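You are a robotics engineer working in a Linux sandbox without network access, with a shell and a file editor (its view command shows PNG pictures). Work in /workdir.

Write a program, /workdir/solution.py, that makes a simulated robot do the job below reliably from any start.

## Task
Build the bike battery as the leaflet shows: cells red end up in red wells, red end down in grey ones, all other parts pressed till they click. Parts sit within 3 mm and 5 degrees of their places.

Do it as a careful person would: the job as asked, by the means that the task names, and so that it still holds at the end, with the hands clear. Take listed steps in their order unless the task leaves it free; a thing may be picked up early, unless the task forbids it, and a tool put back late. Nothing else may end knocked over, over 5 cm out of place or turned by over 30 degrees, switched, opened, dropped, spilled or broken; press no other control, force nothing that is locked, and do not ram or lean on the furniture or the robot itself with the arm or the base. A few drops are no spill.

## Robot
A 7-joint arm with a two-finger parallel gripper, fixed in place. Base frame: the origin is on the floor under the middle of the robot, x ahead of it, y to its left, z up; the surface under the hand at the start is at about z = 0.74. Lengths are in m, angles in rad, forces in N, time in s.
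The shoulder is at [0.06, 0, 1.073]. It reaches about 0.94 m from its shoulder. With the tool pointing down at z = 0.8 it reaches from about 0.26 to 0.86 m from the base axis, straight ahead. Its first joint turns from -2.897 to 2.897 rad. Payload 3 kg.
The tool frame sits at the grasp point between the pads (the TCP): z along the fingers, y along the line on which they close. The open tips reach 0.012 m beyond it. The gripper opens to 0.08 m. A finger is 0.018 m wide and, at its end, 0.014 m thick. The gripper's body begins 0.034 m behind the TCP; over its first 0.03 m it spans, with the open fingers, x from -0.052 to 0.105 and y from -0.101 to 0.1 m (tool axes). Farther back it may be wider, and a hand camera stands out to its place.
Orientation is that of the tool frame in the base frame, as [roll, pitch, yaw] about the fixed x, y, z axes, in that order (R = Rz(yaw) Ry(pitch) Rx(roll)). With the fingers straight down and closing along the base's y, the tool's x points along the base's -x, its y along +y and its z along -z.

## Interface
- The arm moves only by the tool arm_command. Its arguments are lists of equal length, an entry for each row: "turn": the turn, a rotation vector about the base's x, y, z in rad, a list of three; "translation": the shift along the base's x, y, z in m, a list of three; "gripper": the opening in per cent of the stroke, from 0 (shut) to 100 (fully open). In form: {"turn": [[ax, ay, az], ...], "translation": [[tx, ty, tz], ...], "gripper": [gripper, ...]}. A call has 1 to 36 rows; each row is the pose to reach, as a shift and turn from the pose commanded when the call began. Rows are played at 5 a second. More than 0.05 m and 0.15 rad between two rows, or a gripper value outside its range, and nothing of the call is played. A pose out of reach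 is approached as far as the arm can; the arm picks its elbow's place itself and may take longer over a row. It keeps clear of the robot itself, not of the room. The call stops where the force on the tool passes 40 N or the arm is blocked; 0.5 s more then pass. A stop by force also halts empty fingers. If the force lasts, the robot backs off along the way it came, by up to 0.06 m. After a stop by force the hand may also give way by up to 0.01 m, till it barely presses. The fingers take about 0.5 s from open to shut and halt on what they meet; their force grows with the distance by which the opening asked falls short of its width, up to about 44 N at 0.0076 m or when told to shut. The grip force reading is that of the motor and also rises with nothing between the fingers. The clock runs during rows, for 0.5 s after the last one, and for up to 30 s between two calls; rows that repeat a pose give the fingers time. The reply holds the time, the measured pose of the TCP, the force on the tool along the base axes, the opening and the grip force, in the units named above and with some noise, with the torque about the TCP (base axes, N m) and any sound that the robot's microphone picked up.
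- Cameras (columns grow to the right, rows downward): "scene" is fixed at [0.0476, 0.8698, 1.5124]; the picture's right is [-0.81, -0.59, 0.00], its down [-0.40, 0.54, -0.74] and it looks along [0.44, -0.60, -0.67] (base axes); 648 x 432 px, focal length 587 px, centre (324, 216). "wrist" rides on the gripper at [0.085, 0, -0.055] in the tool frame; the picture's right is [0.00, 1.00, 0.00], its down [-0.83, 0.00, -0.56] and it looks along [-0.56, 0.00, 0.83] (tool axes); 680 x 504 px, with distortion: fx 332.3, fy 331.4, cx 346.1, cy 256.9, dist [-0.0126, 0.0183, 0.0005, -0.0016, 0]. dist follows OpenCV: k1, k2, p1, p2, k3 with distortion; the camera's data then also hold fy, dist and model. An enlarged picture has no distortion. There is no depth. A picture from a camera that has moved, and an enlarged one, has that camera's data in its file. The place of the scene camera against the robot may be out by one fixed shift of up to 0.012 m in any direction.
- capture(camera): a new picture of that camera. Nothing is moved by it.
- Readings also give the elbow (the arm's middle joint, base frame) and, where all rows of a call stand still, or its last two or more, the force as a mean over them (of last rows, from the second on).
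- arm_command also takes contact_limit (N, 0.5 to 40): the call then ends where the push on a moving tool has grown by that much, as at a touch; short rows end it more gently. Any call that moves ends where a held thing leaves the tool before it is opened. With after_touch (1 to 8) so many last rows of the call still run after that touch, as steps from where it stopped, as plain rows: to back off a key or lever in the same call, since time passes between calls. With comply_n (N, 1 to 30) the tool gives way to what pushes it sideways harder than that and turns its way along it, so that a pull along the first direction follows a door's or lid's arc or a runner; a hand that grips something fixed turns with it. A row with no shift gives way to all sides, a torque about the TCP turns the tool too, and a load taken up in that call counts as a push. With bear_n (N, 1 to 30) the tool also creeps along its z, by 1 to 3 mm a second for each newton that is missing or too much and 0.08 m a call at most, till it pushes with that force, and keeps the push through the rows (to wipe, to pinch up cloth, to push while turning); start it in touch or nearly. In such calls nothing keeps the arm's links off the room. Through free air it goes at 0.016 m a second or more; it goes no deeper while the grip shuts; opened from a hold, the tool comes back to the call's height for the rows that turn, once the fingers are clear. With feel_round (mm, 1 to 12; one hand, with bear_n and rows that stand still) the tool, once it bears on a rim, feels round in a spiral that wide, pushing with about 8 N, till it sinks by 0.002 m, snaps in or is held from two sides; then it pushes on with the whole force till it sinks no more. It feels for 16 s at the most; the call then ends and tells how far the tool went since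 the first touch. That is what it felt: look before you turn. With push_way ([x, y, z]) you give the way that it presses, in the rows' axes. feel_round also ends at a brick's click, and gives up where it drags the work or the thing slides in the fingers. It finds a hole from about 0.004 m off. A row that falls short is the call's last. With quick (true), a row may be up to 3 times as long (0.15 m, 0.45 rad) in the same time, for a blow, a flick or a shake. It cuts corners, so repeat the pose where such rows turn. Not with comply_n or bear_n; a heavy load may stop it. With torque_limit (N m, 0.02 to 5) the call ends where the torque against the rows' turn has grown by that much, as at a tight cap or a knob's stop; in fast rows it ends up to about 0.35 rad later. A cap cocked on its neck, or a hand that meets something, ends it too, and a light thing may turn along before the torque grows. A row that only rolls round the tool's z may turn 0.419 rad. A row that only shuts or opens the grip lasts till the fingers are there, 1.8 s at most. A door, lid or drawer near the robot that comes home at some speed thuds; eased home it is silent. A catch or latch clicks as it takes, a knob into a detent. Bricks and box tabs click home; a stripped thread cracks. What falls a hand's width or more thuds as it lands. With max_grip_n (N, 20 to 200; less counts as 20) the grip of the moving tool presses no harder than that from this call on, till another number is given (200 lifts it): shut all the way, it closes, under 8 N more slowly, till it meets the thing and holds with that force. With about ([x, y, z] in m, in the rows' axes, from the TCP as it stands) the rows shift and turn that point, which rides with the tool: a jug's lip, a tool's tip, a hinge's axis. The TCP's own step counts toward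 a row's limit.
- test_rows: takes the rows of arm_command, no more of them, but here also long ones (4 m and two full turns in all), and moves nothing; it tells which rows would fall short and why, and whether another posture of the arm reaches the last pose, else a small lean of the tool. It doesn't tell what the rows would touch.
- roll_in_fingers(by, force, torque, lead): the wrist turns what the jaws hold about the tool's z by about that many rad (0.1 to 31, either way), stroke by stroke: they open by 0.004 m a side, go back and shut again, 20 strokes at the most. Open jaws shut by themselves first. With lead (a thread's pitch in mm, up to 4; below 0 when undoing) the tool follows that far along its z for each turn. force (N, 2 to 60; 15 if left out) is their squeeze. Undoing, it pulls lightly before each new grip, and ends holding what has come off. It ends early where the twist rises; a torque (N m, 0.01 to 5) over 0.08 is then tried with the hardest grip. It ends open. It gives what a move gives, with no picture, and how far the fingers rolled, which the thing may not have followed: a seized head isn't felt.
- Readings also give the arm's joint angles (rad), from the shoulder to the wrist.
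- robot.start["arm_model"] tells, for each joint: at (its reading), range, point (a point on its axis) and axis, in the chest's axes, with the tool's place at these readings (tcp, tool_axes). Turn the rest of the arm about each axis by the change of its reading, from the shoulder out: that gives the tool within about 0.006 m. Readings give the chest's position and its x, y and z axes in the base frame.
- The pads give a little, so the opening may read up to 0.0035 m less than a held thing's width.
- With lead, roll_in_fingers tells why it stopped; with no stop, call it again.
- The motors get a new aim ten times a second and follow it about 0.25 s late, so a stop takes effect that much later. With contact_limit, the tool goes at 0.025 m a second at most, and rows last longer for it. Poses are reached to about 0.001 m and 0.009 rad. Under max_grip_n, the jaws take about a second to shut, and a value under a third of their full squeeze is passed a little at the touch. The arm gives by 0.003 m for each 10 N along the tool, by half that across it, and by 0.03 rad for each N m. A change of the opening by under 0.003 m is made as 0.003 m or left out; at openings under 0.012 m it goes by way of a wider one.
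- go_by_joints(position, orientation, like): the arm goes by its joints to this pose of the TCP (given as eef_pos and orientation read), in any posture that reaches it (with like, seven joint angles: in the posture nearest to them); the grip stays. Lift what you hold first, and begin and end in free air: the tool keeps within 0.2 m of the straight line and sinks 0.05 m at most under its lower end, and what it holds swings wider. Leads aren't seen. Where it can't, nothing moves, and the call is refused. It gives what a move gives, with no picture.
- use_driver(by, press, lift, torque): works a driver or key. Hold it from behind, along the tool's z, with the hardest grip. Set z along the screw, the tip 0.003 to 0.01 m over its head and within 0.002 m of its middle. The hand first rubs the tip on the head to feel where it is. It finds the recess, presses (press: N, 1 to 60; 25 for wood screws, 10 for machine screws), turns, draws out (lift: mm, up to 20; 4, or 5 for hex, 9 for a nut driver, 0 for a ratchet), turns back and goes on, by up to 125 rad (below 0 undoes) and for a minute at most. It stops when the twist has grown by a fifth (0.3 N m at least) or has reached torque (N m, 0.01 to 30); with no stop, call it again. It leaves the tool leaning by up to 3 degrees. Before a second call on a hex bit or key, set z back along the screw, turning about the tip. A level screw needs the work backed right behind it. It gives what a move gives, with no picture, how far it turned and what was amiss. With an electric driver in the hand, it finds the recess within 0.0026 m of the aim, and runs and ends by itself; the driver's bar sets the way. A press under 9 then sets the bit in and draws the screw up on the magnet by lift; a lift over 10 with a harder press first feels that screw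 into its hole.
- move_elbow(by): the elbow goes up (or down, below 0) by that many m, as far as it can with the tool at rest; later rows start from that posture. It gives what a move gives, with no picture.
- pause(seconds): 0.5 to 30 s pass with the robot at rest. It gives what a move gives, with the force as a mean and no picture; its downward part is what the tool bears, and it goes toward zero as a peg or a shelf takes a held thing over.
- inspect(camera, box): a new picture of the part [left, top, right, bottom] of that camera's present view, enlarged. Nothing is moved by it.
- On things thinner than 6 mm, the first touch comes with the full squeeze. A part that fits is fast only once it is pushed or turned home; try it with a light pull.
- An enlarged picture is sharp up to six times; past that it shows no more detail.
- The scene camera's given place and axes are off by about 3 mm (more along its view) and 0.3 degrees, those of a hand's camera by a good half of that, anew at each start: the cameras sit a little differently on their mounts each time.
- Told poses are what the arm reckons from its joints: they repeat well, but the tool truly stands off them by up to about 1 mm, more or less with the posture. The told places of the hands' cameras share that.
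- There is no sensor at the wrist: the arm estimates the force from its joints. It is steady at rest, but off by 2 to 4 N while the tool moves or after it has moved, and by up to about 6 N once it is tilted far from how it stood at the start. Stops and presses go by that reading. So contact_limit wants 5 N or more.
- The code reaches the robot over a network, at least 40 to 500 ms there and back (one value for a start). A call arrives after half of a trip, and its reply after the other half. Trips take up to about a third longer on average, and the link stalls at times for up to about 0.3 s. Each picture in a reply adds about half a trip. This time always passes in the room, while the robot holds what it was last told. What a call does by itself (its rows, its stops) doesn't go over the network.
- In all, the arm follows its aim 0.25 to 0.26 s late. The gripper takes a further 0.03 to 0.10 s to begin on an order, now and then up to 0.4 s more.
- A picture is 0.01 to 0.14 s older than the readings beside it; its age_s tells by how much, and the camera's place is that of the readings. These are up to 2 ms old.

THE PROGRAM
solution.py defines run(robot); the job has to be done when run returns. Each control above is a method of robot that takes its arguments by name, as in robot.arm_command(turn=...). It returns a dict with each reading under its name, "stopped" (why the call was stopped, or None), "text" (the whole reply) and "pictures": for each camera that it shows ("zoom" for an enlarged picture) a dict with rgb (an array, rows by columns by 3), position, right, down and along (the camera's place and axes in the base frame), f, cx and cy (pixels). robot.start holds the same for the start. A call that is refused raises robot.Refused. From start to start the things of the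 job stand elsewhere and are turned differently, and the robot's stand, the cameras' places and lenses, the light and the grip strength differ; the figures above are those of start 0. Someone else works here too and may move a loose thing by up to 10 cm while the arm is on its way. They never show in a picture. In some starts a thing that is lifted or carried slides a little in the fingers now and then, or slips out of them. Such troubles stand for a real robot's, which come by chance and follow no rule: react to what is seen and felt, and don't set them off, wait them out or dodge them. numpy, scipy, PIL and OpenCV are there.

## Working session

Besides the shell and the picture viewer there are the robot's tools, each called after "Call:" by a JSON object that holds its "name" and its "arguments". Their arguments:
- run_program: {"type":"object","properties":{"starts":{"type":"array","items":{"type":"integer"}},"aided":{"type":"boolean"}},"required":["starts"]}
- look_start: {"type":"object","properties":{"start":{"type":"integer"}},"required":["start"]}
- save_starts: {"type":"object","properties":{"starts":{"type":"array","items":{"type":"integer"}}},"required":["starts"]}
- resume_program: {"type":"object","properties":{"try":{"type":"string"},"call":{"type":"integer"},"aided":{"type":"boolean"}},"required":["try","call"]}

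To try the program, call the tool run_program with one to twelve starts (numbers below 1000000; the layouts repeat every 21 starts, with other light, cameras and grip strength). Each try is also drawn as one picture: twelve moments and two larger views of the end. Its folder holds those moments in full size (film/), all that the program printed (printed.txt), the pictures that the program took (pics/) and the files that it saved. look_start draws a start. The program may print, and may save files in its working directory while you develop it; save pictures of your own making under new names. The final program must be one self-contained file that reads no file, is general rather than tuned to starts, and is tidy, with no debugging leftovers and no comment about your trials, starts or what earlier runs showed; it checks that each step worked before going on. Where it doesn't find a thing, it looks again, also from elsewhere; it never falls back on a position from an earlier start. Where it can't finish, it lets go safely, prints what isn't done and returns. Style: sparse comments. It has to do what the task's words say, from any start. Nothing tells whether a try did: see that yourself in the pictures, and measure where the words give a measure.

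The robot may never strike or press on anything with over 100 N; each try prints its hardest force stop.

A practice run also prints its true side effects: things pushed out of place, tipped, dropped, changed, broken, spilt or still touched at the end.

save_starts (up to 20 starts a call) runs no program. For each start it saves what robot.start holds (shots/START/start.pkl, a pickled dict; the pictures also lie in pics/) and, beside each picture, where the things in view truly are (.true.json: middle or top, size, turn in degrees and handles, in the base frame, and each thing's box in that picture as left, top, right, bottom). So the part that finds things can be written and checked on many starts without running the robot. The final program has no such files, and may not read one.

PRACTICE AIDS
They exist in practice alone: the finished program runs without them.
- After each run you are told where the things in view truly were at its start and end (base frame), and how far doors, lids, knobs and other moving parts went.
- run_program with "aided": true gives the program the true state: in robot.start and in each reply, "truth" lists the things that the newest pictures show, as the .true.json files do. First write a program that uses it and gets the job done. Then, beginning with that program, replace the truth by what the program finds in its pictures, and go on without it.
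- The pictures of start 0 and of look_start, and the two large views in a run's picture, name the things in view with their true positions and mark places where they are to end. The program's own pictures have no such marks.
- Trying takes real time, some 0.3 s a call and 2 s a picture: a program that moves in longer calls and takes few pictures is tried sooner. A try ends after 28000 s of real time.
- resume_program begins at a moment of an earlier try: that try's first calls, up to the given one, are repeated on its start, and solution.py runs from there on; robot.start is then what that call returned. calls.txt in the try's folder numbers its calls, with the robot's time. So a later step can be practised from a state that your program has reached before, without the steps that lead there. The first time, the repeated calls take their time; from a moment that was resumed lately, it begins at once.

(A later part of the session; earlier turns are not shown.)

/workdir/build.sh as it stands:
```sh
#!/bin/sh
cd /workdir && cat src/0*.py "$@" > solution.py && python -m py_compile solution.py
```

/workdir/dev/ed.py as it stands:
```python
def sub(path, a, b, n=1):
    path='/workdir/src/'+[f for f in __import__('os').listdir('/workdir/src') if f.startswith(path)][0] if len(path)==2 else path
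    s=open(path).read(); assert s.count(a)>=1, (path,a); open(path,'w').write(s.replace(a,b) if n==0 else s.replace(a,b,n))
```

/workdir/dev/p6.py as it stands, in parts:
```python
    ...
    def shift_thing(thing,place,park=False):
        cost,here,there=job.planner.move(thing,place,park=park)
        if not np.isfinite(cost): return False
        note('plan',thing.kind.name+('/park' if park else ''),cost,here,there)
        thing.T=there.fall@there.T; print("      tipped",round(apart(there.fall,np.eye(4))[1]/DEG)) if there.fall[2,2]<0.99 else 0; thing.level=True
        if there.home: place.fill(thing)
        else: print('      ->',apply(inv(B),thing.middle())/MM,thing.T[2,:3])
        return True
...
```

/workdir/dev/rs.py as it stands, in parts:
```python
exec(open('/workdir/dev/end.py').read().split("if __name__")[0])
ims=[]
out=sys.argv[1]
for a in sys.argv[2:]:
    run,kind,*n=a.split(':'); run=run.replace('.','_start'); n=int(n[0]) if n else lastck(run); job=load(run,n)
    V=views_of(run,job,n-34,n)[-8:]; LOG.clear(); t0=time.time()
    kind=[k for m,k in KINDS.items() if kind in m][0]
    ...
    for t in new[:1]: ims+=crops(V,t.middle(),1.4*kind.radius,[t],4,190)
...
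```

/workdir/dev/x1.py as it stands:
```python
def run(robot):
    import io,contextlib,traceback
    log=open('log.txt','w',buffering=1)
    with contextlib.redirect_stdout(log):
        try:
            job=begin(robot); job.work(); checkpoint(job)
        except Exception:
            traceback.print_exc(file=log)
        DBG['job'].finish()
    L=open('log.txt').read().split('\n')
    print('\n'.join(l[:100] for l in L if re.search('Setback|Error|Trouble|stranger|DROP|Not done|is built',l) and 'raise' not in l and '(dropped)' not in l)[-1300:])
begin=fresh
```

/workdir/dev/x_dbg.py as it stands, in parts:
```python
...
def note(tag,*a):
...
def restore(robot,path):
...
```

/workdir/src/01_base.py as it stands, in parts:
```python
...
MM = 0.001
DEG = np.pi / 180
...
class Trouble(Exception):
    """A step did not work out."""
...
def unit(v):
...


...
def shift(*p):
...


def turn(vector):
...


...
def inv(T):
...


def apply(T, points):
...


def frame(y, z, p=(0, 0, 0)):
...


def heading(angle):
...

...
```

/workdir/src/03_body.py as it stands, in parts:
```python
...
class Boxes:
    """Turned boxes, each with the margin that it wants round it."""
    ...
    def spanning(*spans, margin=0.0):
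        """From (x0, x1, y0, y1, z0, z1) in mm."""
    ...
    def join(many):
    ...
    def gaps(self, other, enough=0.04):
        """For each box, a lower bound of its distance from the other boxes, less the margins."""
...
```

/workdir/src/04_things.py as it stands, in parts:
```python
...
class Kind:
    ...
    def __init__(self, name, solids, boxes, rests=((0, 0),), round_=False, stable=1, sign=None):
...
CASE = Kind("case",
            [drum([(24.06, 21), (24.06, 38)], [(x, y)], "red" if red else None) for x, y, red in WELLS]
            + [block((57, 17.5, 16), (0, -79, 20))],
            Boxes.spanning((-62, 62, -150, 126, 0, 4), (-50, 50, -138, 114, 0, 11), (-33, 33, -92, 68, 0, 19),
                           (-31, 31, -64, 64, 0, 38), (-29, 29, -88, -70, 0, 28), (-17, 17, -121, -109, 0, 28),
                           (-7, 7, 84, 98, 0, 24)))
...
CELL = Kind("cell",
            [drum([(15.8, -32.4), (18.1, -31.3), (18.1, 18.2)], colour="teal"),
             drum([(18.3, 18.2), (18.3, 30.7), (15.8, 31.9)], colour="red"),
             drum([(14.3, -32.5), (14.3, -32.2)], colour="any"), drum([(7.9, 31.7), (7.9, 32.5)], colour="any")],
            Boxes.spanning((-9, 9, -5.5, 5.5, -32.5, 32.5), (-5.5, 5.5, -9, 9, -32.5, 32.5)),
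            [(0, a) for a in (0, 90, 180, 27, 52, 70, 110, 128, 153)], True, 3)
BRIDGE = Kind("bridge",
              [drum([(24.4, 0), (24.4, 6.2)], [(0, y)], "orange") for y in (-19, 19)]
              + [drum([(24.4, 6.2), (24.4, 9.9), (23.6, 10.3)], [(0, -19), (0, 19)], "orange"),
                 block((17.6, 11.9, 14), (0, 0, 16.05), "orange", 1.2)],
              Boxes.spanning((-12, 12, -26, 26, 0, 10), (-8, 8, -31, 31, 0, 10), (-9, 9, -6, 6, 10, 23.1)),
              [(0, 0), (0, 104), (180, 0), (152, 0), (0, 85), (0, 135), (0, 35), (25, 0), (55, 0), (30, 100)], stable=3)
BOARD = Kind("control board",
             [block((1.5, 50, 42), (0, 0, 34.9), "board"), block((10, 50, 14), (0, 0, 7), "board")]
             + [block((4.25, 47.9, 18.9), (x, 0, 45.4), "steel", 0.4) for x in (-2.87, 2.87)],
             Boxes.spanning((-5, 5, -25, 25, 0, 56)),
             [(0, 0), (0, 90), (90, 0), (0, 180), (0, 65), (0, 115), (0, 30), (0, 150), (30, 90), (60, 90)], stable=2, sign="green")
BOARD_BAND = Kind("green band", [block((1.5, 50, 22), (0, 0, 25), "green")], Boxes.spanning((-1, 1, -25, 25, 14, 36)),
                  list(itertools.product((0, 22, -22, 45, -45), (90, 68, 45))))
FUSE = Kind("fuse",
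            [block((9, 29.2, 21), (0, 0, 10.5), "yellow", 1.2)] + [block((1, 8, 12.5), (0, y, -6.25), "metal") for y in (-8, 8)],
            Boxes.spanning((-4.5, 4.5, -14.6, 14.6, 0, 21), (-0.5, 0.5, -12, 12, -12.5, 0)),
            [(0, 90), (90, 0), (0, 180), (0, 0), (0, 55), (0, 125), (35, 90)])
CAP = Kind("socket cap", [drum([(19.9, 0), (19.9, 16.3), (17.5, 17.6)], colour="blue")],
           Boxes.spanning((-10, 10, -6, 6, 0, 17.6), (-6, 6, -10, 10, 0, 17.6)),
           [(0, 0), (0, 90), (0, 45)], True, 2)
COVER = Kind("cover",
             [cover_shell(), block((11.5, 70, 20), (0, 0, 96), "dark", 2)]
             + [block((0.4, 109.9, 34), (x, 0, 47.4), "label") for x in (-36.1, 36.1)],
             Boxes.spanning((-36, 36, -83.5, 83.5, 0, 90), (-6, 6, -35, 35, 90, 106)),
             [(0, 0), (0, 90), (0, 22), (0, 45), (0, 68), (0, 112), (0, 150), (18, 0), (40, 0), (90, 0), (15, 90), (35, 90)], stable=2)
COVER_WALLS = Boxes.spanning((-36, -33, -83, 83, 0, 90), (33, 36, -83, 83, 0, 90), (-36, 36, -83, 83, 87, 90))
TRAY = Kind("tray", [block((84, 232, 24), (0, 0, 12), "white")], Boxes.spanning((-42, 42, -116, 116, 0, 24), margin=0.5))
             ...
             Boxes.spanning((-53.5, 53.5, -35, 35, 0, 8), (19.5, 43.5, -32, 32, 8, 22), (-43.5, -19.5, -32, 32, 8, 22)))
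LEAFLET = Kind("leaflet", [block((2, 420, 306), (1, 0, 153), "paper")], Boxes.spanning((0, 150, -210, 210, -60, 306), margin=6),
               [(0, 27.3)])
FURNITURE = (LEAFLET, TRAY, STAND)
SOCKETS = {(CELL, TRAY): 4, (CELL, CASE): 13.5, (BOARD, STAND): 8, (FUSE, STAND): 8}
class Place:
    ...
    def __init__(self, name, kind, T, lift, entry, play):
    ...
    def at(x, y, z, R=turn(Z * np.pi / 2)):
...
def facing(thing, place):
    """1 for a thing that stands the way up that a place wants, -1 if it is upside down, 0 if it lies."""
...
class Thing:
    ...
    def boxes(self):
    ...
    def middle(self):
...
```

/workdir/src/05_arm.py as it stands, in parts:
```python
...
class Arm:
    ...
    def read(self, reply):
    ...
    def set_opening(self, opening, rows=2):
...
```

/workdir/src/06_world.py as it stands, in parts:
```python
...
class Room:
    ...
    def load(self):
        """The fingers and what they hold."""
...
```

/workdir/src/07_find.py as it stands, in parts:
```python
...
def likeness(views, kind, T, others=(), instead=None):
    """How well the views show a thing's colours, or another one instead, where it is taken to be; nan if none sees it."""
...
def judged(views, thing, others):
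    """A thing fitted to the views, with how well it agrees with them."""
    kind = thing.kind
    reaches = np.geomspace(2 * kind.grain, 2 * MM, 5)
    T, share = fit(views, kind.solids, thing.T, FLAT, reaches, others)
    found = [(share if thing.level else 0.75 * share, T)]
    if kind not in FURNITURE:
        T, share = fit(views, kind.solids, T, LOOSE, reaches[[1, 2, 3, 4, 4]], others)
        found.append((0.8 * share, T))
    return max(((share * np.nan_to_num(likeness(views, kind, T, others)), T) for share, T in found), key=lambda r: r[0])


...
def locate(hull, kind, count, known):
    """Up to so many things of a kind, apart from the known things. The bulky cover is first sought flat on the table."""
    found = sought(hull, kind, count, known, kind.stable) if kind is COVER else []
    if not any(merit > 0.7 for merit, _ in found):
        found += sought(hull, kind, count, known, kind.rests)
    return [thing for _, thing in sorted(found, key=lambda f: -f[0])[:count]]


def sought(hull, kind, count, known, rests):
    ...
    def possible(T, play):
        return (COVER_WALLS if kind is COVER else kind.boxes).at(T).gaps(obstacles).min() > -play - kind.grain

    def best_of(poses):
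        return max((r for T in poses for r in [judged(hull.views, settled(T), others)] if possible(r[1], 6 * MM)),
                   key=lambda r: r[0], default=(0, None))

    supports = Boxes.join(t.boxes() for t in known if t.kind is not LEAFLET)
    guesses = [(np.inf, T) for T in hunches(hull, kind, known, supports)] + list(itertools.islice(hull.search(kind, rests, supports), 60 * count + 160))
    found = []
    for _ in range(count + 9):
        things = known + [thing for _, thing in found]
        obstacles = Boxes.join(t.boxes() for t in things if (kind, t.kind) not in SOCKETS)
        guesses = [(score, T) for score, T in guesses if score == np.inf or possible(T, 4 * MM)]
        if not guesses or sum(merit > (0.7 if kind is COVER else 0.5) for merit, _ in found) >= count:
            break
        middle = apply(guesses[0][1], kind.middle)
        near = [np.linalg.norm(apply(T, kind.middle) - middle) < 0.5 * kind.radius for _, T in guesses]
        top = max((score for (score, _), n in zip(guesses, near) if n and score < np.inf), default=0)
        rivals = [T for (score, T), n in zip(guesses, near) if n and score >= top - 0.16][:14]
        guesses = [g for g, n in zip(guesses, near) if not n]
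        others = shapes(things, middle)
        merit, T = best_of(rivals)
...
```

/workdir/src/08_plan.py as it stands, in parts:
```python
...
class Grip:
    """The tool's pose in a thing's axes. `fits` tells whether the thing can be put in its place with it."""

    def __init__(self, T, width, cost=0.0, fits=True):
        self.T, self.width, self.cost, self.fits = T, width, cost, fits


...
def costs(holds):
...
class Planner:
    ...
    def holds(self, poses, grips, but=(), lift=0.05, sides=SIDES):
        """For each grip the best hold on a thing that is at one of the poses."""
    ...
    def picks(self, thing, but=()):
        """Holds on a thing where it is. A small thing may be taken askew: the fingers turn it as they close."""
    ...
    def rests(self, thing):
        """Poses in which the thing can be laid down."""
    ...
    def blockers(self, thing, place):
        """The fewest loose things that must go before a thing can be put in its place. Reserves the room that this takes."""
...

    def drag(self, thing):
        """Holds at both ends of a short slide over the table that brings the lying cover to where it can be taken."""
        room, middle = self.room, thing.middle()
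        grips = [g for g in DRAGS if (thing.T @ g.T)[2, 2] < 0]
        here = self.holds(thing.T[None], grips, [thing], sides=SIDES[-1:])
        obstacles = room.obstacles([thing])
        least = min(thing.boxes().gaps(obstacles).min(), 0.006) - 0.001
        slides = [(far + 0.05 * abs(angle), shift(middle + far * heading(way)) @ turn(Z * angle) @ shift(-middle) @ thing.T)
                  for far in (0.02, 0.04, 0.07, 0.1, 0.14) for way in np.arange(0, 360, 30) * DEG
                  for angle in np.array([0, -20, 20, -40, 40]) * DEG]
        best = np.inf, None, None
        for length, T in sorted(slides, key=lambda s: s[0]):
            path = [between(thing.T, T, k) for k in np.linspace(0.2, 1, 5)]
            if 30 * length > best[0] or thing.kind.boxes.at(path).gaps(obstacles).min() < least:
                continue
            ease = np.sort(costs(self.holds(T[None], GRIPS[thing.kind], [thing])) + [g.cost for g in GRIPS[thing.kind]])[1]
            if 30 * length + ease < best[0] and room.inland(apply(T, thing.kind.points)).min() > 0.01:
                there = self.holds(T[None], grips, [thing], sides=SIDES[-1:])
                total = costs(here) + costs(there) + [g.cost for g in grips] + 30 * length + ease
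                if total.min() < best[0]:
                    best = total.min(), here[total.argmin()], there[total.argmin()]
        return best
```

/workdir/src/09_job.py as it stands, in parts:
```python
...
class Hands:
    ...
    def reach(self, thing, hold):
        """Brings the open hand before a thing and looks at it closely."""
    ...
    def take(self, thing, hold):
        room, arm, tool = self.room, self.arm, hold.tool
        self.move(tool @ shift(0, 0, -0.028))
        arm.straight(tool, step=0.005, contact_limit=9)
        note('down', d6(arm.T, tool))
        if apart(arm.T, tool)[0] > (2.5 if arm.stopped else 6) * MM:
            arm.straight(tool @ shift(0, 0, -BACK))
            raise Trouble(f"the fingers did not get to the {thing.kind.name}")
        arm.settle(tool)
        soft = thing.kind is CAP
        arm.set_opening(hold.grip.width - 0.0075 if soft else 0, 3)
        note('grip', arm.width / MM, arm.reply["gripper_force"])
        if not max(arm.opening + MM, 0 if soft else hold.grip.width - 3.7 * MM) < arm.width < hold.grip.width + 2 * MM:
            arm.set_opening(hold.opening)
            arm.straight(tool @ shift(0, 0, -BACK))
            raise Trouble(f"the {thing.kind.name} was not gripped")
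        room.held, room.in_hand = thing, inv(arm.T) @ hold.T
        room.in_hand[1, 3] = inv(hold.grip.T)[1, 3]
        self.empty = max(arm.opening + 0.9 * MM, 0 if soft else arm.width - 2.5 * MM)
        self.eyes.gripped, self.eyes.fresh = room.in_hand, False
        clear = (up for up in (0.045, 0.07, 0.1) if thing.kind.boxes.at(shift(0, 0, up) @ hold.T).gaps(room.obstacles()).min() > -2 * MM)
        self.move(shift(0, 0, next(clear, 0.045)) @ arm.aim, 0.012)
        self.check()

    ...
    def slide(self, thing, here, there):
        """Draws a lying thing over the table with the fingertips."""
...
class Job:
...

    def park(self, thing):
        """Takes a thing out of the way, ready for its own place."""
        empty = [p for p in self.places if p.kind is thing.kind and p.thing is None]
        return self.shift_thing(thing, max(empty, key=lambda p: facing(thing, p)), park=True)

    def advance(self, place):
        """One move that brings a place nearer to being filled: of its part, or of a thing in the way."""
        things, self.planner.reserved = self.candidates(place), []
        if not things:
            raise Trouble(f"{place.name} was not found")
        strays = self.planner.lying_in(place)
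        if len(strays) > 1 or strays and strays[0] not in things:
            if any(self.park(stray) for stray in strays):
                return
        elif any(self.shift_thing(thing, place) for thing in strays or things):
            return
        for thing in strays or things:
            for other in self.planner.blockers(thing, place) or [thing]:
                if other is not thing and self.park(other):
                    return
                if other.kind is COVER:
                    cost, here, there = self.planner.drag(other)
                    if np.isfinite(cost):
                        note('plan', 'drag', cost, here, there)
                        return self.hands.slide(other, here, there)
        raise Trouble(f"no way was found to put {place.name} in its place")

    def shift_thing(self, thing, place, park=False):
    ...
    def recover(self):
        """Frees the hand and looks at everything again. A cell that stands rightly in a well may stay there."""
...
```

View /workdir/v/a.png

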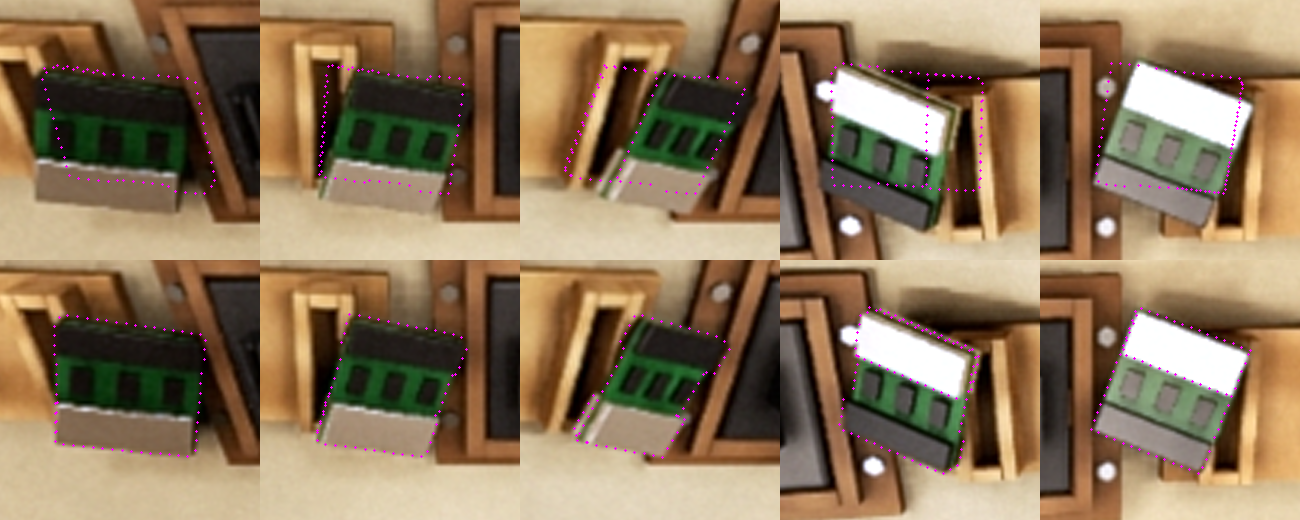

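```bash
cd /workdir && export OMP_NUM_THREADS=1 OPENBLAS_NUM_THREADS=1 && python - <<'E'
exec(open('/workdir/dev/ed.py').read())
sub('07','''        return (COVER_WALLS if kind is COVER else kind.boxes).at(T).gaps(obstacles).min() > -play - kind.grain
''','''        body = COVER_WALLS if kind is COVER else kind.boxes
        return body.at(T).gaps(unsocketed if abs(T[2, 2]) > 0.75 else obstacles).min() > -play - kind.grain
''')
sub('07','''        obstacles = Boxes.join(t.boxes() for t in things if (kind, t.kind) not in SOCKETS)
''','''        obstacles = Boxes.join(t.boxes() for t in things)
        unsocketed = Boxes.join(t.boxes() for t in things if (kind, t.kind) not in SOCKETS)
''')
sub('07','''    return max(((share * np.nan_to_num(likeness(views, kind, T, others)), T) for share, T in found), key=lambda r: r[0])
''','''    if kind is BOARD:
        found = [(share * (0.7 + np.nan_to_num(likeness(views, BOARD_BAND, T, others + [(kind.solids[1:], T)]))), T) for share, T in found]
    return max(((share * np.nan_to_num(likeness(views, kind, T, others)), T) for share, T in found), key=lambda r: r[0])
''')
sub('07','sum(merit > (0.7 if kind is COVER else 0.5) for merit, _ in found)','sum(merit > (0.6 if kind is COVER else 0.5) for merit, _ in found)')
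sub('07','if not any(merit > 0.7 for merit, _ in found):','if not any(merit > 0.6 for merit, _ in found):')
E
python dev/rs.py b 023.22:board:413 023.28:board:452 023.28:board:484 023.23:cover:550 > /tmp/a.txt 2>&1 &
python dev/rs.py c 023.28:board:531 023.28:board:586 023.24:cover:162 023.24:cover:404 > /tmp/b.txt 2>&1; wait; cat /tmp/a.txt /tmp/b.txt
```

```text
023.22:board:413 89s | 0.48 [-13. -82.  56.] t0 | 0.20 [ 27. -26.  39.] t180 | 0.18 [34. 17. 39.] t180
023.28:board:452 83s | 0.41 [   6. -174.   22.] t83 | 0.21 [ 35. -59.  39.] t0 | 0.20 [34. 44. 39.] t0
023.28:board:484 79s | 0.38 [   9. -175.   22.] t84 | 0.20 [35. 49. 39.] t0 | 0.18 [ 33. -50.  39.] t10
023.23:cover:550 12s | 0.65 [ 26. 302.  51.] t84 | 0.01 [ -1. -11.  64.] t2 | 0.00 [  1. -13. 149.] t0
023.28:board:531 106s | 0.43 [   9. -175.   22.] t83 | 0.23 [35. 61. 39.] t0 | 0.19 [ 33. -48.  42.] t6
023.28:board:586 83s | 0.40 [   9. -175.   22.] t84 | 0.21 [35. 57. 39.] t0 | 0.20 [ 33. -47.  42.] t6
023.24:cover:162 53s | 0.59 [ 209. -309.   54.] t171 | 0.42 [ 214. -309.   66.] t3 | 0.18 [ 231. -375.   53.] t0
023.24:cover:404 3s | 0.09 [ -1. -34.  95.] t0 | 0.09 [ -1. -34.  95.] t0 | 0.05 [ -1. -10. 149.] t0
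```

```bash
cd /workdir && export OMP_NUM_THREADS=1 OPENBLAS_NUM_THREADS=1 && python - <<'E'
exec(open('/workdir/dev/ed.py').read())
sub('04','''Boxes.spanning((0, 150, -210, 210, -60, 306), margin=6),
               [(0, 27.3)])''','''
               Boxes.join([Boxes.spanning((0, 150, -210, 210, -60, 45), margin=0.5), Boxes.spanning((0, 150, -210, 210, 50, 306), margin=6)]),
               [(0, 27.3)])''')
sub('04','''"paper")], 
''','''"paper")],
''')
sub('08','''    def __init__(self, T, width, cost=0.0, fits=True):
        self.T, self.width, self.cost, self.fits = T, width, cost, fits
''','''    def __init__(self, T, width, cost=0.0, fits=True, least=None):
        self.T, self.width, self.cost, self.fits = T, width, cost, fits
        self.least = (least or width) - 3.7 * MM
''')
sub('08','''    def drag(self, thing):
''','''    def snatch(self, thing):
        """A hold from any free side on a thing in a tight spot, or None. The fingers may turn the thing as they close."""
        points, grips = apply(thing.T, thing.kind.points), []
        narrowest = np.ptp(thing.kind.points, axis=0).min()
        for yaw, lean, tilt in itertools.product(range(0, 360, 15), (0, -20, 20, -40, 40), (0, -20, 20)):
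            tool = shift(thing.middle()) @ frame(heading(yaw * DEG), -Z) @ turn(X * tilt * DEG) @ turn(Y * lean * DEG)
            across = apply(inv(tool), points)[:, 1]
            width = np.ceil(np.ptp(across) / 0.002) * 0.002
            square = np.abs(tool[:3, 1] @ thing.T[:3, 2]) if thing.kind.round else np.abs(tool[:3, 1] @ thing.T[:3, :3]).max()
            for aside, short in itertools.product((0, -5, 5), (0, 5, 9)) if width < 0.075 else ():
                cost = abs(lean) / 40 + abs(tilt) / 15 + abs(aside) / 5 + short / 10 + 12 * min(square, 1 - square)
                T = tool @ shift(aside * MM, (across.min() + across.max()) / 2, -short * MM)
                grips.append(Grip(inv(thing.T) @ T, width, cost, False, narrowest))
        return min((h for h in self.holds(thing.T[None], grips, [thing]) if h.grip), key=lambda h: h.cost + h.grip.cost, default=None)

    def drag(self, thing):
''')
sub('09','''        arm.set_opening(hold.grip.width - 0.0075 if soft else 0, 3)''','''        arm.set_opening(hold.grip.least - 3.8 * MM if soft else 0, 3)''')
sub('09','''0 if soft else hold.grip.width - 3.7 * MM)''','''0 if soft else hold.grip.least)''')
sub('09','''        if not things:
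            raise Trouble(f"{place.name} was not found")
''','''        if not things:
            for cover in [t for t in self.room.things if t.kind is COVER and self.eyes.fresh]:
                self.planner.reserved = [cover.boxes()]
                self.make_way(cover)
            raise Trouble(f"{place.name} was not found")
''')
sub('09','''            for other in self.planner.blockers(thing, place) or [thing]:
                if other is not thing and self.park(other):
                    return
                if other.kind is COVER:
                    cost, here, there = self.planner.drag(other)
                    if np.isfinite(cost):
                        note('plan', 'drag', cost, here, there)
                        return self.hands.slide(other, here, there)
        raise Trouble(f"no way was found to put {place.name} in its place")
''','''            if any(self.make_way(other) for other in self.planner.blockers(thing, place)):
                return
        if not any(self.dislodge(thing) for thing in strays or things):
            raise Trouble(f"no way was found to put {place.name} in its place")
''')
sub('09','''    def park(self, thing):
        """Takes a thing out of the way, ready for its own place."""
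        empty = [p for p in self.places if p.kind is thing.kind and p.thing is None]
        return self.shift_thing(thing, max(empty, key=lambda p: facing(thing, p)), park=True)
''','''    def park(self, thing):
        """Takes a thing out of the way, ready for its own place."""
        empty = [p for p in self.places if p.kind is thing.kind and p.thing is None]
        return self.shift_thing(thing, max(empty, key=lambda p: facing(thing, p)), park=True)

    def dislodge(self, thing):
        """Gets a thing out of a spot where none of its usual grips has room."""
        if thing.kind is COVER:
            cost, here, there = self.planner.drag(thing)
            if here:
                note('plan', 'drag', cost, here, there)
                self.hands.slide(thing, here, there)
        else:
            here = self.planner.snatch(thing)
            if here:
                note('plan', 'snatch', here.cost, here, here)
                self.hands.reach(thing, here)
                self.hands.take(thing, here)
                self.recover()
        return here is not None

    def make_way(self, thing):
        return self.park(thing) or self.dislodge(thing)
''')
E
cat > dev/p11.py <<'E'
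exec(open('/workdir/dev/p6.py').read().split("if __name__=='__main__':\n  print")[0])
# small things against the leaflet, the case, the tray: usual picks and snatches
job=load('023_start26',668); room=job.room; P=job.planner; B=job.eyes.case
cap=[t for t in room.things if t.kind is CAP][0]
def say(t):
    a=costs(P.picks(t)).min(); t0=time.time(); h=P.snatch(t)
    return f'{a:.1f}/'+(f'{h.cost+h.grip.cost:.1f}w{h.grip.width/MM:.0f}' if h else 'NONE')
print('real',say(cap))
rng=np.random.default_rng(0)
for fk in (LEAFLET,CASE,TRAY):
  F=[t for t in room.things if t.kind is fk][0]
  for kind,rest in ((CAP,1),(CELL,1),(BRIDGE,0),(BRIDGE,2),(FUSE,0),(BOARD,1)):
    line=f'{fk.name} {kind.name}{rest}:'
    for yaw in (0,40,90):
        t=cap; t.kind=kind
        out=-unit(F.T[:3,0]*(1,1,0)) if fk is LEAFLET else F.T[:3,0]*np.sign(F.T[:3,0]@B[:3,0]); base=F.T[:3,3]*(1,1,0)+Z*room.table+F.T[:3,1]*0.03*(fk is not LEAFLET)
        R=turn(Z*(np.arctan2(out[1],out[0])+yaw*DEG))@kind.rests[rest]
        for d in np.arange(0,0.2,0.001):
            t.T=shift(base+d*out)@R
            if t.boxes().gaps(F.boxes()).min()>0: break
        line+=' '+say(t)
    print(line,flush=True)
E
python dev/p11.py
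```

```text
real inf/2.1w24
leaflet socket cap1: 0.7/2.4w22 inf/5.2w26 0.6/2.1w18
leaflet cell1: 0.0/1.6w20 inf/4.5w62 1.0/2.3w66
leaflet bridge0: 0.2/1.9w64 2.5/3.0w60 0.0/1.3w26
leaflet bridge2: 0.2/1.9w64 inf/3.0w60 0.2/1.9w26
leaflet fuse0: 0.1/NONE 2.7/5.6w38 inf/NONE
leaflet control board1: 0.1/2.8w52 inf/2.4w70 inf/NONE
case socket cap1: 0.3/1.8w20 0.1/3.8w26 0.2/1.6w18
case cell1: 0.1/0.6w20 0.1/2.5w66 0.5/1.8w66
case bridge0: 0.1/1.5w64 0.0/1.6w62 0.0/0.8w26
case bridge2: 0.2/1.4w64 0.4/3.1w60 0.2/2.0w26
case fuse0: 0.1/2.9w30 0.2/4.7w38 1.0/2.8w34
case control board1: 0.2/1.5w52 0.2/1.1w60 0.2/2.2w58
tray socket cap1: inf/1.5w20 inf/4.8w26 0.7/1.5w18
tray cell1: 0.1/1.5w20 inf/4.4w62 0.2/1.5w66
tray bridge0: 0.0/0.8w64 2.2/3.7w60 0.0/1.1w26
tray bridge2: 0.0/0.8w64 2.3/3.7w60 0.1/1.1w26
tray fuse0: 0.2/1.0w30 inf/4.1w42 0.0/0.9w34
tray control board1: 0.1/2.5w52 inf/NONE 0.1/1.8w58
```

```bash
cd /workdir && cat > dev/x7.py <<'E'
def begin(robot):
    import glob
    best=None
    for f in glob.glob('/workdir/runs/'+RESUME+'/ck*.pkl'):
        st=pickle.load(open(f,'rb')); d=np.abs(st['arm']['q']-np.array(robot.start['joint angles'])).max()+1e-3*abs(st['calls']-CALL)
        if best is None or d<best[0]: best=d,f
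    job=restore(robot,best[1]); print('resumed',best)
    if SURVEY_FIRST: job.recover()
    return job
E
cat > dev/res.sh <<'E'
#!/bin/sh
# res.sh RUN CALL SURVEY_FIRST [extra files]
cd /workdir; printf "RESUME='$1'; CALL=$2; SURVEY_FIRST=$3\n" > /tmp/res.py; shift 3; ./build.sh dev/x_dbg.py dev/x1.py dev/x7.py /tmp/res.py "$@"
E
chmod +x dev/res.sh; ls runs/023_start12 | grep ck | sort -V | tail -8 | tr '\n' ' '; dev/res.sh 023_start26 558 1
```

```text
ck453.pkl ck482.pkl ck539.pkl ck582.pkl ck625.pkl ck668.pkl ck714.pkl ck757.pkl 
```

Call:
{"name": "resume_program", "arguments": {"try": "023_start26", "call": 558}}

```text
start 26: the program ran to its end; ended at 1325 s after 197 calls; force stops 0; side effects: none; picture: runs/024_start26/film.png
truly, at the start (base frame, m): battery cell middle [0.446, 0.547, 0.772], turned 69.0 degrees; battery cell middle [0.635, 0.474, 0.772], turned -84.0 degrees; battery cell middle [0.526, 0.428, 0.776], turned -16.0 degrees; battery cell middle [0.574, 0.428, 0.776], turned 21.0 degrees; battery cell middle [0.404, 0.311, 0.772], turned -70.0 degrees; battery cell middle [0.574, 0.38, 0.776], turned 95.0 degrees; battery cell middle [0.526, 0.332, 0.776], turned 132.0 degrees; battery cell middle [0.574, 0.332, 0.776], turned 169.0 degrees; battery cell middle [0.665, 0.139, 0.772], turned 41.0 degrees; battery cell middle [0.574, 0.284, 0.776], turned -117.0 degrees; cell bridge middle [0.439, -0.167, 0.751], turned 137.0 degrees; cell bridge middle [0.633, 0.015, 0.751], turned -101.0 degrees; cell bridge middle [0.405, 0.035, 0.751], turned 60.0 degrees; cell bridge middle [0.453, -0.367, 0.751], turned 153.0 degrees; cell bridge middle [0.604, -0.348, 0.751], turned 3.0 degrees; control board middle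 [0.664, -0.088, 0.776], turned -83.0 degrees
truly, at the end (base frame, m): plug-in fuse middle [0.54, -0.022, 0.773], turned -91.0 degrees; battery hood middle [0.54, 0.081, 0.808], turned -90.0 degrees; battery base middle [0.54, 0.081, 0.762], turned -90.0 degrees; parts holder middle [0.668, -0.118, 0.751], turned -83.0 degrees; cell holder middle [0.55, 0.38, 0.752], turned -90.0 degrees; leaflet middle [0.875, -0.056, 0.873], turned -76.0 degrees
The battery is built.
```

```bash
cd /workdir && grep "PLAN\|grip\|hole\|hand\|Setback\|resumed" runs/024_start26/log.txt | cut -c1-140 | head -30; dev/res.sh 023_start12 539 1
```

```text
resumed (np.float64(0.0020000000000000018), '/workdir/runs/023_start26/ck558.pkl')
[580] t=971 PLAN snatch 0.5 w24 t20o8>t20o8 home=False from [181.91 -10.13   9.95]
  [592] grip 13.0 23.1
  [594] hand moved [0. 0. 0. 0. 0. 0.] share 0.52 like 1.00
  [596] hand moved [-0.1   0.02  0.06  0.   -0.    0.  ] share 1.00 like 1.00
[624] t=1050 PLAN the socket cap 14.9 w20 t0o8>t0o8 home=False from [131.95 -63.59   9.95]
  [631] hole -0.63 0.63 False
  [636] grip 15.2 18.7
  [638] hand moved [-0.39 -0.05  0.1   0.    0.01  0.  ] share 0.82 like 0.95
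  [643] hand moved [-0.39 -0.05  0.1   0.    0.01  0.  ] share 0.82 like 0.95
[647] t=1111 PLAN the socket cap 8.6 w20 t23o8>t35o8 home=False from [ -17.47 -333.3     9.95]
  [652] hole 0.88 1.02 False
  [657] grip 15.2 18.0
  [659] hand moved [-0.3   0.    0.01  0.    0.15  0.  ] share 0.80 like 0.94
  [662] hand moved [-0.3   0.16 -0.01 -0.01  0.13 -0.  ] share 0.62 like 0.91
[666] t=1171 PLAN the socket cap 1.2 w20 t22o8>t23o8 home=True from [  -9.59 -337.4    -0.04]
  [670] hole 0.96 1.0 False
  [673] grip 15.0 21.5
  [675] hand moved [-0.4  -0.04  0.02  0.   -0.12  0.  ] share 0.72 like 1.00
  [677] hand moved [ 0.76  0.06  1.32 -0.01  0.1  -0.  ] share 1.00 like 0.89
[688] t=1200 PLAN the cover 11.4 w3 t35o8>t35o8 home=False from [217.3  244.33  36.3 ]
  [698] grip 3.0 42.3
  [700] hand moved [ 0.18  0.04  0.51 -0.22 -0.23 -0.  ] share 1.00 like 0.57
  [705] hand moved [ 0.2  -0.03  0.51 -0.22 -0.38  0.07] share 1.00 like 0.92
[709] t=1241 PLAN the cover 4.5 w70 t45o5>t45o5 home=False from [  91.75 -392.     36.3 ]
  [719] grip 69.9 42.1
  [721] hand moved [-0.26 -0.92 -0.03  0.22 -0.26 -0.15] share 0.86 like 0.94
  [724] hand moved [-0.33 -0.94  0.19  0.25 -0.37 -0.16] share 0.82 like 0.85
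[728] t=1286 PLAN the cover 0.0 w12 t0o8>t0o8 home=True from [  64.87 -412.02    0.  ]
  [737] grip 11.7 42.0
```

Call:
{"name": "resume_program", "arguments": {"try": "023_start12", "call": 539}}

```text
start 12: the program ran to its end; ended at 1515 s after 245 calls; force stops 1, the hardest at 40 N; side effects: none; picture: runs/025_start12/film.png
truly, at the start (base frame, m): battery cell middle [0.454, 0.485, 0.772], turned 81.0 degrees; battery cell middle [0.662, 0.484, 0.772], turned -68.0 degrees; battery cell middle [0.528, 0.376, 0.776], turned -13.0 degrees; battery cell middle [0.576, 0.379, 0.776], turned 24.0 degrees; battery cell middle [0.431, 0.234, 0.772], turned -139.0 degrees; battery cell middle [0.579, 0.331, 0.776], turned 98.0 degrees; battery cell middle [0.533, 0.28, 0.776], turned 135.0 degrees; battery cell middle [0.581, 0.283, 0.776], turned 172.0 degrees; battery cell middle [0.401, 0.086, 0.772], turned 73.0 degrees; battery cell middle [0.584, 0.235, 0.776], turned -114.0 degrees; cell bridge middle [0.441, -0.276, 0.751], turned 74.0 degrees; cell bridge middle [0.699, 0.083, 0.751], turned -46.0 degrees; cell bridge middle [0.416, 0.012, 0.751], turned -131.0 degrees; cell bridge middle [0.653, -0.3, 0.751], turned -101.0 degrees; cell bridge middle [0.439, -0.38, 0.751], turned 134.0 degrees; control board middle [0.632, -0.151, 0.776], turned -80.0 degrees
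truly, at the end (base frame, m): socket cap middle [0.539, 0.133, 0.763], turned 10.0 degrees; battery hood middle [0.54, 0.03, 0.808], turned 90.0 degrees; battery base middle [0.54, 0.03, 0.762], turned -90.0 degrees; parts holder middle [0.637, -0.18, 0.751], turned -80.0 degrees; cell holder middle [0.555, 0.33, 0.752], turned -87.0 degrees; leaflet middle [0.903, -0.025, 0.873], turned -90.0 degrees
Setback: the socket cap was not found.
Setback: the socket cap was not found.
The battery is built.
```

```bash
cd /workdir && grep -h -B4 -A3 "the force on the tool pass\|stops so far" runs/023_start12/log.txt | head -9 | cut -c1-170; grep "PLAN\|Setback" runs/025_start12/log.txt | cut -c1-120; dev/res.sh 023_start28 452 1
```

```text
  [201] hand moved [ 0.32  0.13 -0.23 -0.03  0.34  0.  ] share 0.81 like 0.89
  [202] case [ 0.17  0.39 -0.02  0.    0.    0.  ] share 0.63
    [206] arm_command {'contact_limit': 7} at [19.51  0.76 71.95] F [-1.1 -1.9  0.5] w 18.4 | stopped in row 12: touch row's line, as far along as the tool got
  [206] touch [0.23 0.02 0.58 0.06 0.15 0.08] [-1.1 -1.9  0.5]
    [207] arm_command {} at [19.61  0.76 72.35] F [-1.7  0.1 -0.6] w 24.3 | stops so far: 1, the hardest at 40 N stopped in row 2: the force on the tool passed its limit 
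    [208] arm_command {} at [ 19.71   0.76 117.35] F [-2.1  0.5 -2.8] w 24.3 | stops so far: 1, the hardest at 40 N
  [209] audit [ 0.09  0.8   0.36 -0.44  0.53  0.  ] share 0.85 right 0.78 wrong 0.00
[209] t=356 PLAN a cell, red end down 1.2 w18 t0o8>t0o3 home=True from [-11.09 334.36  36.5 ]
    [210] arm_command {} at [-11.36 334.4  107.15] F [-1.4  1.  -0.4] w 34.3 | stops so far: 1, the hardest at 40 N
[582] t=1029 PLAN the cover 12.0 w3 t35o8>t35o8 home=False from [217.21 269.36  36.3 ]
Setback: the socket cap was not found.
[644] t=1180 PLAN the cover 6.3 w70 t30o5>t60o5 home=False from [  41.78 -490.02   36.3 ]
Setback: the socket cap was not found.
[679] t=1270 PLAN the socket cap 1.7 w20 t30o8>t30o8 home=True from [ -79.62 -360.88    0.  ]
[687] t=1305 PLAN the socket cap 17.0 w20 t45o8>t20o8 home=False from [ -80.01 -361.48   17.75]
[704] t=1360 PLAN the socket cap 8.6 w20 t22o8>t35o8 home=False from [ -16.39 -457.74    9.8 ]
[729] t=1430 PLAN the socket cap 1.2 w20 t23o8>t23o8 home=True from [  -7.97 -462.2    -0.31]
[756] t=1472 PLAN the cover 0.0 w12 t0o8>t0o8 home=True from [ -58.28 -287.39    0.  ]
```

Call:
{"name": "resume_program", "arguments": {"try": "023_start28", "call": 452}}

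```text
start 28: the program ran to its end; ended at 967 s after 187 calls; force stops 0; side effects: none; picture: runs/026_start28/film.png
truly, at the start (base frame, m): battery cell middle [0.499, 0.689, 0.772], turned 45.0 degrees; battery cell middle [0.547, 0.634, 0.772], turned 175.0 degrees; battery cell middle [0.572, 0.519, 0.776], turned -17.0 degrees; battery cell middle [0.62, 0.518, 0.776], turned 20.0 degrees; battery cell middle [0.521, 0.494, 0.772], turned -2.0 degrees; battery cell middle [0.619, 0.471, 0.776], turned 94.0 degrees; battery cell middle [0.57, 0.423, 0.776], turned 131.0 degrees; battery cell middle [0.618, 0.423, 0.776], turned 168.0 degrees; battery cell middle [0.513, 0.151, 0.772], turned 129.0 degrees; battery cell middle [0.617, 0.375, 0.776], turned -118.0 degrees; cell bridge middle [0.459, -0.004, 0.751], turned -17.0 degrees; cell bridge middle [0.767, 0.167, 0.751], turned 86.0 degrees; cell bridge middle [0.625, -0.17, 0.751], turned 10.0 degrees; cell bridge middle [0.794, -0.054, 0.751], turned -152.0 degrees; cell bridge middle [0.469, -0.272, 0.751], turned -87.0 degrees; control board middle [0.587, -0.008, 0.776], turned -92.0 degrees
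truly, at the end (base frame, m): plug-in fuse middle [0.59, 0.078, 0.772], turned -90.0 degrees; battery hood middle [0.59, 0.181, 0.808], turned -90.0 degrees; battery base middle [0.59, 0.181, 0.762], turned -90.0 degrees; parts holder middle [0.586, -0.04, 0.751], turned -92.0 degrees; cell holder middle [0.595, 0.471, 0.752], turned -91.0 degrees; leaflet middle [0.961, 0.253, 0.873], turned -82.0 degrees
Setback: the arm was stopped on its way (stopped in row 7: the held thing left the tool; the command
The battery is built.
```

```bash
cd /workdir && grep "force on the tool passed" runs/01[4-9]*/log.txt runs/02*/log.txt | sed 's/runs.//; s/.log.txt: *//; s/the force on.*//' | cut -c1-170; sed -n '/^\[18[0-9]\]/,/\[207\]/p' runs/023_start12/log.txt | cut -c1-150
```

```text
014_start1[460] arm_command {} at [ 0.04 92.97 29.07] F [-0.8  0.1  2.6] w 19.6 | stops so far: 1, the hardest at 40 N stopped in row 2: 
014_start1[474] arm_command {} at [ 1.04 93.77 46.87] F [-2.7  0.5  7. ] w 0.0 | stops so far: 2, the hardest at 48 N stopped in row 2: 
014_start4[465] arm_command {} at [ 1.22 93.77 28.79] F [-4.4 -0.7  8. ] w 19.1 | stops so far: 1, the hardest at 51 N stopped in row 2: 
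014_start4[479] arm_command {} at [ 1.42 94.77 46.59] F [-2.5  1.1  6.8] w 0.0 | stops so far: 2, the hardest at 51 N stopped in row 2: 
014_start8[461] arm_command {} at [ 1.24 93.54 29.33] F [ 1.  -2.6  2.3] w 19.2 | stops so far: 1, the hardest at 50 N stopped in row 2: 
014_start8[476] arm_command {} at [ 2.01 92.62 46.23] F [ 0.4 -1.7  5.6] w 0.4 | heard: snap stops so far: 2, the hardest at 50 N stopped in row 2: 
017_start5[177] arm_command {} at [-19.55 -26.04  72.44] F [ 0.8  0.1 -0.8] w 27.4 | stops so far: 1, the hardest at 40 N stopped in row 1: 
018_start7[401] arm_command {'contact_limit': 5} at [-106.64 -412.44   20.82] F [-0.2 -0.3 -1. ] w 22.3 | stops so far: 1, the hardest at 40 N stopped in row 8: 
019_start16[285] go_by_joints {} at [-14.32 -46.77 104.41] F [-1.4  1.9  1.4] w 11.1 | stops so far: 1, the hardest at 48 N stopped: 
021_start16[260] go_by_joints {} at [-14.61 -45.42 103.55] F [-2.8  0.5  4.7] w 11.2 | stops so far: 1, the hardest at 48 N stopped: 
023_start12[207] arm_command {} at [19.61  0.76 72.35] F [-1.7  0.1 -0.6] w 24.3 | stops so far: 1, the hardest at 40 N stopped in row 2: 
023_start28[464] arm_command {} at [  11.7  -166.83   18.61] F [0.3 1.6 0.3] w 68.0 | stops so far: 1, the hardest at 40 N stopped in row 1: 
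[189] t=328 PLAN a cell, red end down 1.2 w18 t0o8>t0o3 home=True from [ 39.56 288.84  36.5 ]
  [191] wide cell moved [-0.34 -0.05  0.01  0.    0.    0.  ] share 0.85 like 0.99
  [193] close cell moved [0.1  0.01 0.02 0.   0.   0.  ] share 0.96 like 1.00
  [195] down [-0.24  0.74  0.42  0.15 -0.41 -0.17]
  [197] grip 18.4 43.1
  [199] hand moved [ 0.3   0.   -0.28  0.08  0.31  0.  ] share 0.83 like 0.86
  [201] hand moved [ 0.32  0.13 -0.23 -0.03  0.34  0.  ] share 0.81 like 0.89
  [202] case [ 0.17  0.39 -0.02  0.    0.    0.  ] share 0.63
    [206] arm_command {'contact_limit': 7} at [19.51  0.76 71.95] F [-1.1 -1.9  0.5] w 18.4 | stopped in row 12: touch row's line, as far along as the
  [206] touch [0.23 0.02 0.58 0.06 0.15 0.08] [-1.1 -1.9  0.5]
    [207] arm_command {} at [19.61  0.76 72.35] F [-1.7  0.1 -0.6] w 24.3 | stops so far: 1, the hardest at 40 N stopped in row 2: the force on the to
```

```bash
cd /workdir && export OMP_NUM_THREADS=1 OPENBLAS_NUM_THREADS=1 && (python dev/d3.py 0 1 2 3 4 5 6 7 8 9 > /tmp/a.txt 2>&1 & python dev/d3.py 10 11 12 13 14 15 16 17 18 19 > /tmp/b.txt 2>&1; wait); cat /tmp/a.txt /tmp/b.txt
```

```text
0 | flet 0.77 | over 0.90 x | tray 0.31 | tand 0.67 | cell 0.59 e1.2 | idge 0.91 e1.0 | fuse 0.95 x |  cap 0.98 z | oard 0.56 e0.8 41s
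1 | flet 0.79 | over 0.87 x | tray 0.48 | tand 0.52 | cell 0.60 e1.1 | idge 0.87 e1.3 | fuse 0.92 x |  cap 1.00 z | oard 0.43>0.08 e0.6 45s
2 | flet 0.75 | over 0.86 x | tray 0.33 | tand 0.59 | cell 0.50 e1.6 | idge 0.91 e2.1 | fuse 0.76 x |  cap 0.95 z | oard 0.41 e1.0 40s
3 | flet 0.78 | over 0.84 z | tray 0.43 | tand 0.66 | cell 0.53 e0.8 | idge 0.95 e1.0 | fuse 0.87 x |  cap 0.96 z | oard 0.65 e0.6 45s
4 | flet 0.81 | over 0.87 x | tray 0.31 | tand 0.55 | cell 0.56 e1.9 | idge 0.88 e1.0 | fuse 0.86 x |  cap 0.98 z | oard 0.59 e0.7 45s
5 | flet 0.73 | over 0.87 x | tray 0.45 | tand 0.67 | cell 0.58 e1.1 | idge 0.83 e1.1 | fuse 0.86 x |  cap 0.98 z | oard 0.56 e0.6 39s
6 | flet 0.68 | over 0.80 x | tray 0.31 | tand 0.64 | cell 0.57 e1.5 | idge 0.82 e1.7 | fuse 0.87 x |  cap 0.98 z | oard 0.33 e1.6 44s
7 | flet 0.72 | over 0.87 x | tray 0.45 | tand 0.64 | cell 0.52 e1.4 | idge 0.94 e0.8 | fuse 0.82 x |  cap 0.97 z | oard 0.37 e0.5 36s
8 | flet 0.80 | over 0.85 x | tray 0.43>0.11 | tand 0.50 | cell 0.53 e1.1 | idge 0.86 e1.1 | fuse 0.87 x |  cap 0.92 z | oard 0.38>0.13 e0.5 45s
9 | flet 0.70 | over 0.82 x | tray 0.37 | tand 0.61 | cell 0.56 e0.9 | idge 0.88 e0.7 | fuse 0.90 x |  cap 0.98 z | oard 0.48 e0.8 45s
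10 | flet 0.82 | over 0.86 x | tray 0.40 | tand 0.54 | cell 0.52 e0.8 | idge 0.93 e0.9 | fuse 0.94 x |  cap 0.93 z | oard 0.42>0.10 e0.2 44s
11 | flet 0.63 | over 0.84 x | tray 0.45 | tand 0.60 | cell 0.54 e1.1 | idge 0.74 e0.8 | fuse 0.88 x |  cap 0.96 z | oard 0.51 e0.6 43s
12 | flet 0.80 | over 0.87 x | tray 0.40 | tand 0.52 | cell 0.57 e1.4 | idge 0.80 e1.2 | fuse 0.85 x |  cap 0.98 z | oard 0.47 e0.6 37s
13 | flet 0.70 | over 0.84 x | tray 0.38>0.21 | tand 0.65 | cell 0.52>0.17 e1.1 | idge 0.80 e0.8 | fuse 0.81 x |  cap 0.95 z | oard 0.50 e1.1 41s
14 | flet 0.76 | over 0.87 x | tray 0.46>0.19 | tand 0.57 | cell 0.56 e0.7 | idge 0.80 e1.2 | fuse 0.88 x |  cap 0.94 z | oard 0.39>0.11 e1.4 55s
15 | flet 0.76 | over 0.89 x | tray 0.47 | tand 0.72 | cell 0.59 e1.4 | idge 0.69 e1.1 | fuse 0.76 x |  cap 0.96 z | oard 0.51 e0.4 46s
16 | flet 0.70 | over 0.87 x | tray 0.37>0.14 | tand 0.58 | cell 0.59 e0.8 | idge 0.80 e0.6 | fuse 0.92 x |  cap 0.99 z | oard 0.47>0.11 e0.4 44s
17 | flet 0.72 | over 0.86 x | tray 0.46>0.02 | tand 0.64 | cell 0.59 L1 e2.1 | idge 0.91 e1.2 | fuse 0.71 x |  cap 0.97 z | oard 0.51 e1.0 30s
18 | flet 0.85 | over 0.91 x | tray 0.34>0.21 | tand 0.59 | cell 0.49 e2.3 | idge 0.74 e1.7 | fuse 0.90 x |  cap 0.95 z | oard 0.45 e0.5 40s
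19 | flet 0.74 | over 0.91 x | tray 0.30>0.13 | tand 0.73 | cell 0.56 e2.7 | idge 0.75 e1.6 | fuse 0.87 x |  cap 0.99 z | oard 0.45>0.11 e2.1 50s
```

```bash
cd /workdir && python - <<'E'
exec(open('/workdir/dev/ed.py').read())
sub('07','(0.7 + np.nan_to_num(likeness(views, BOARD_BAND','(0.8 + np.nan_to_num(likeness(views, BOARD_BAND')
E
./build.sh dev/x_dbg.py dev/x1.py; df -h /workdir | tail -1; du -sh runs
```

```text
/dev/vda        252G  7.5G   74G  10% /
5.9G	runs
```

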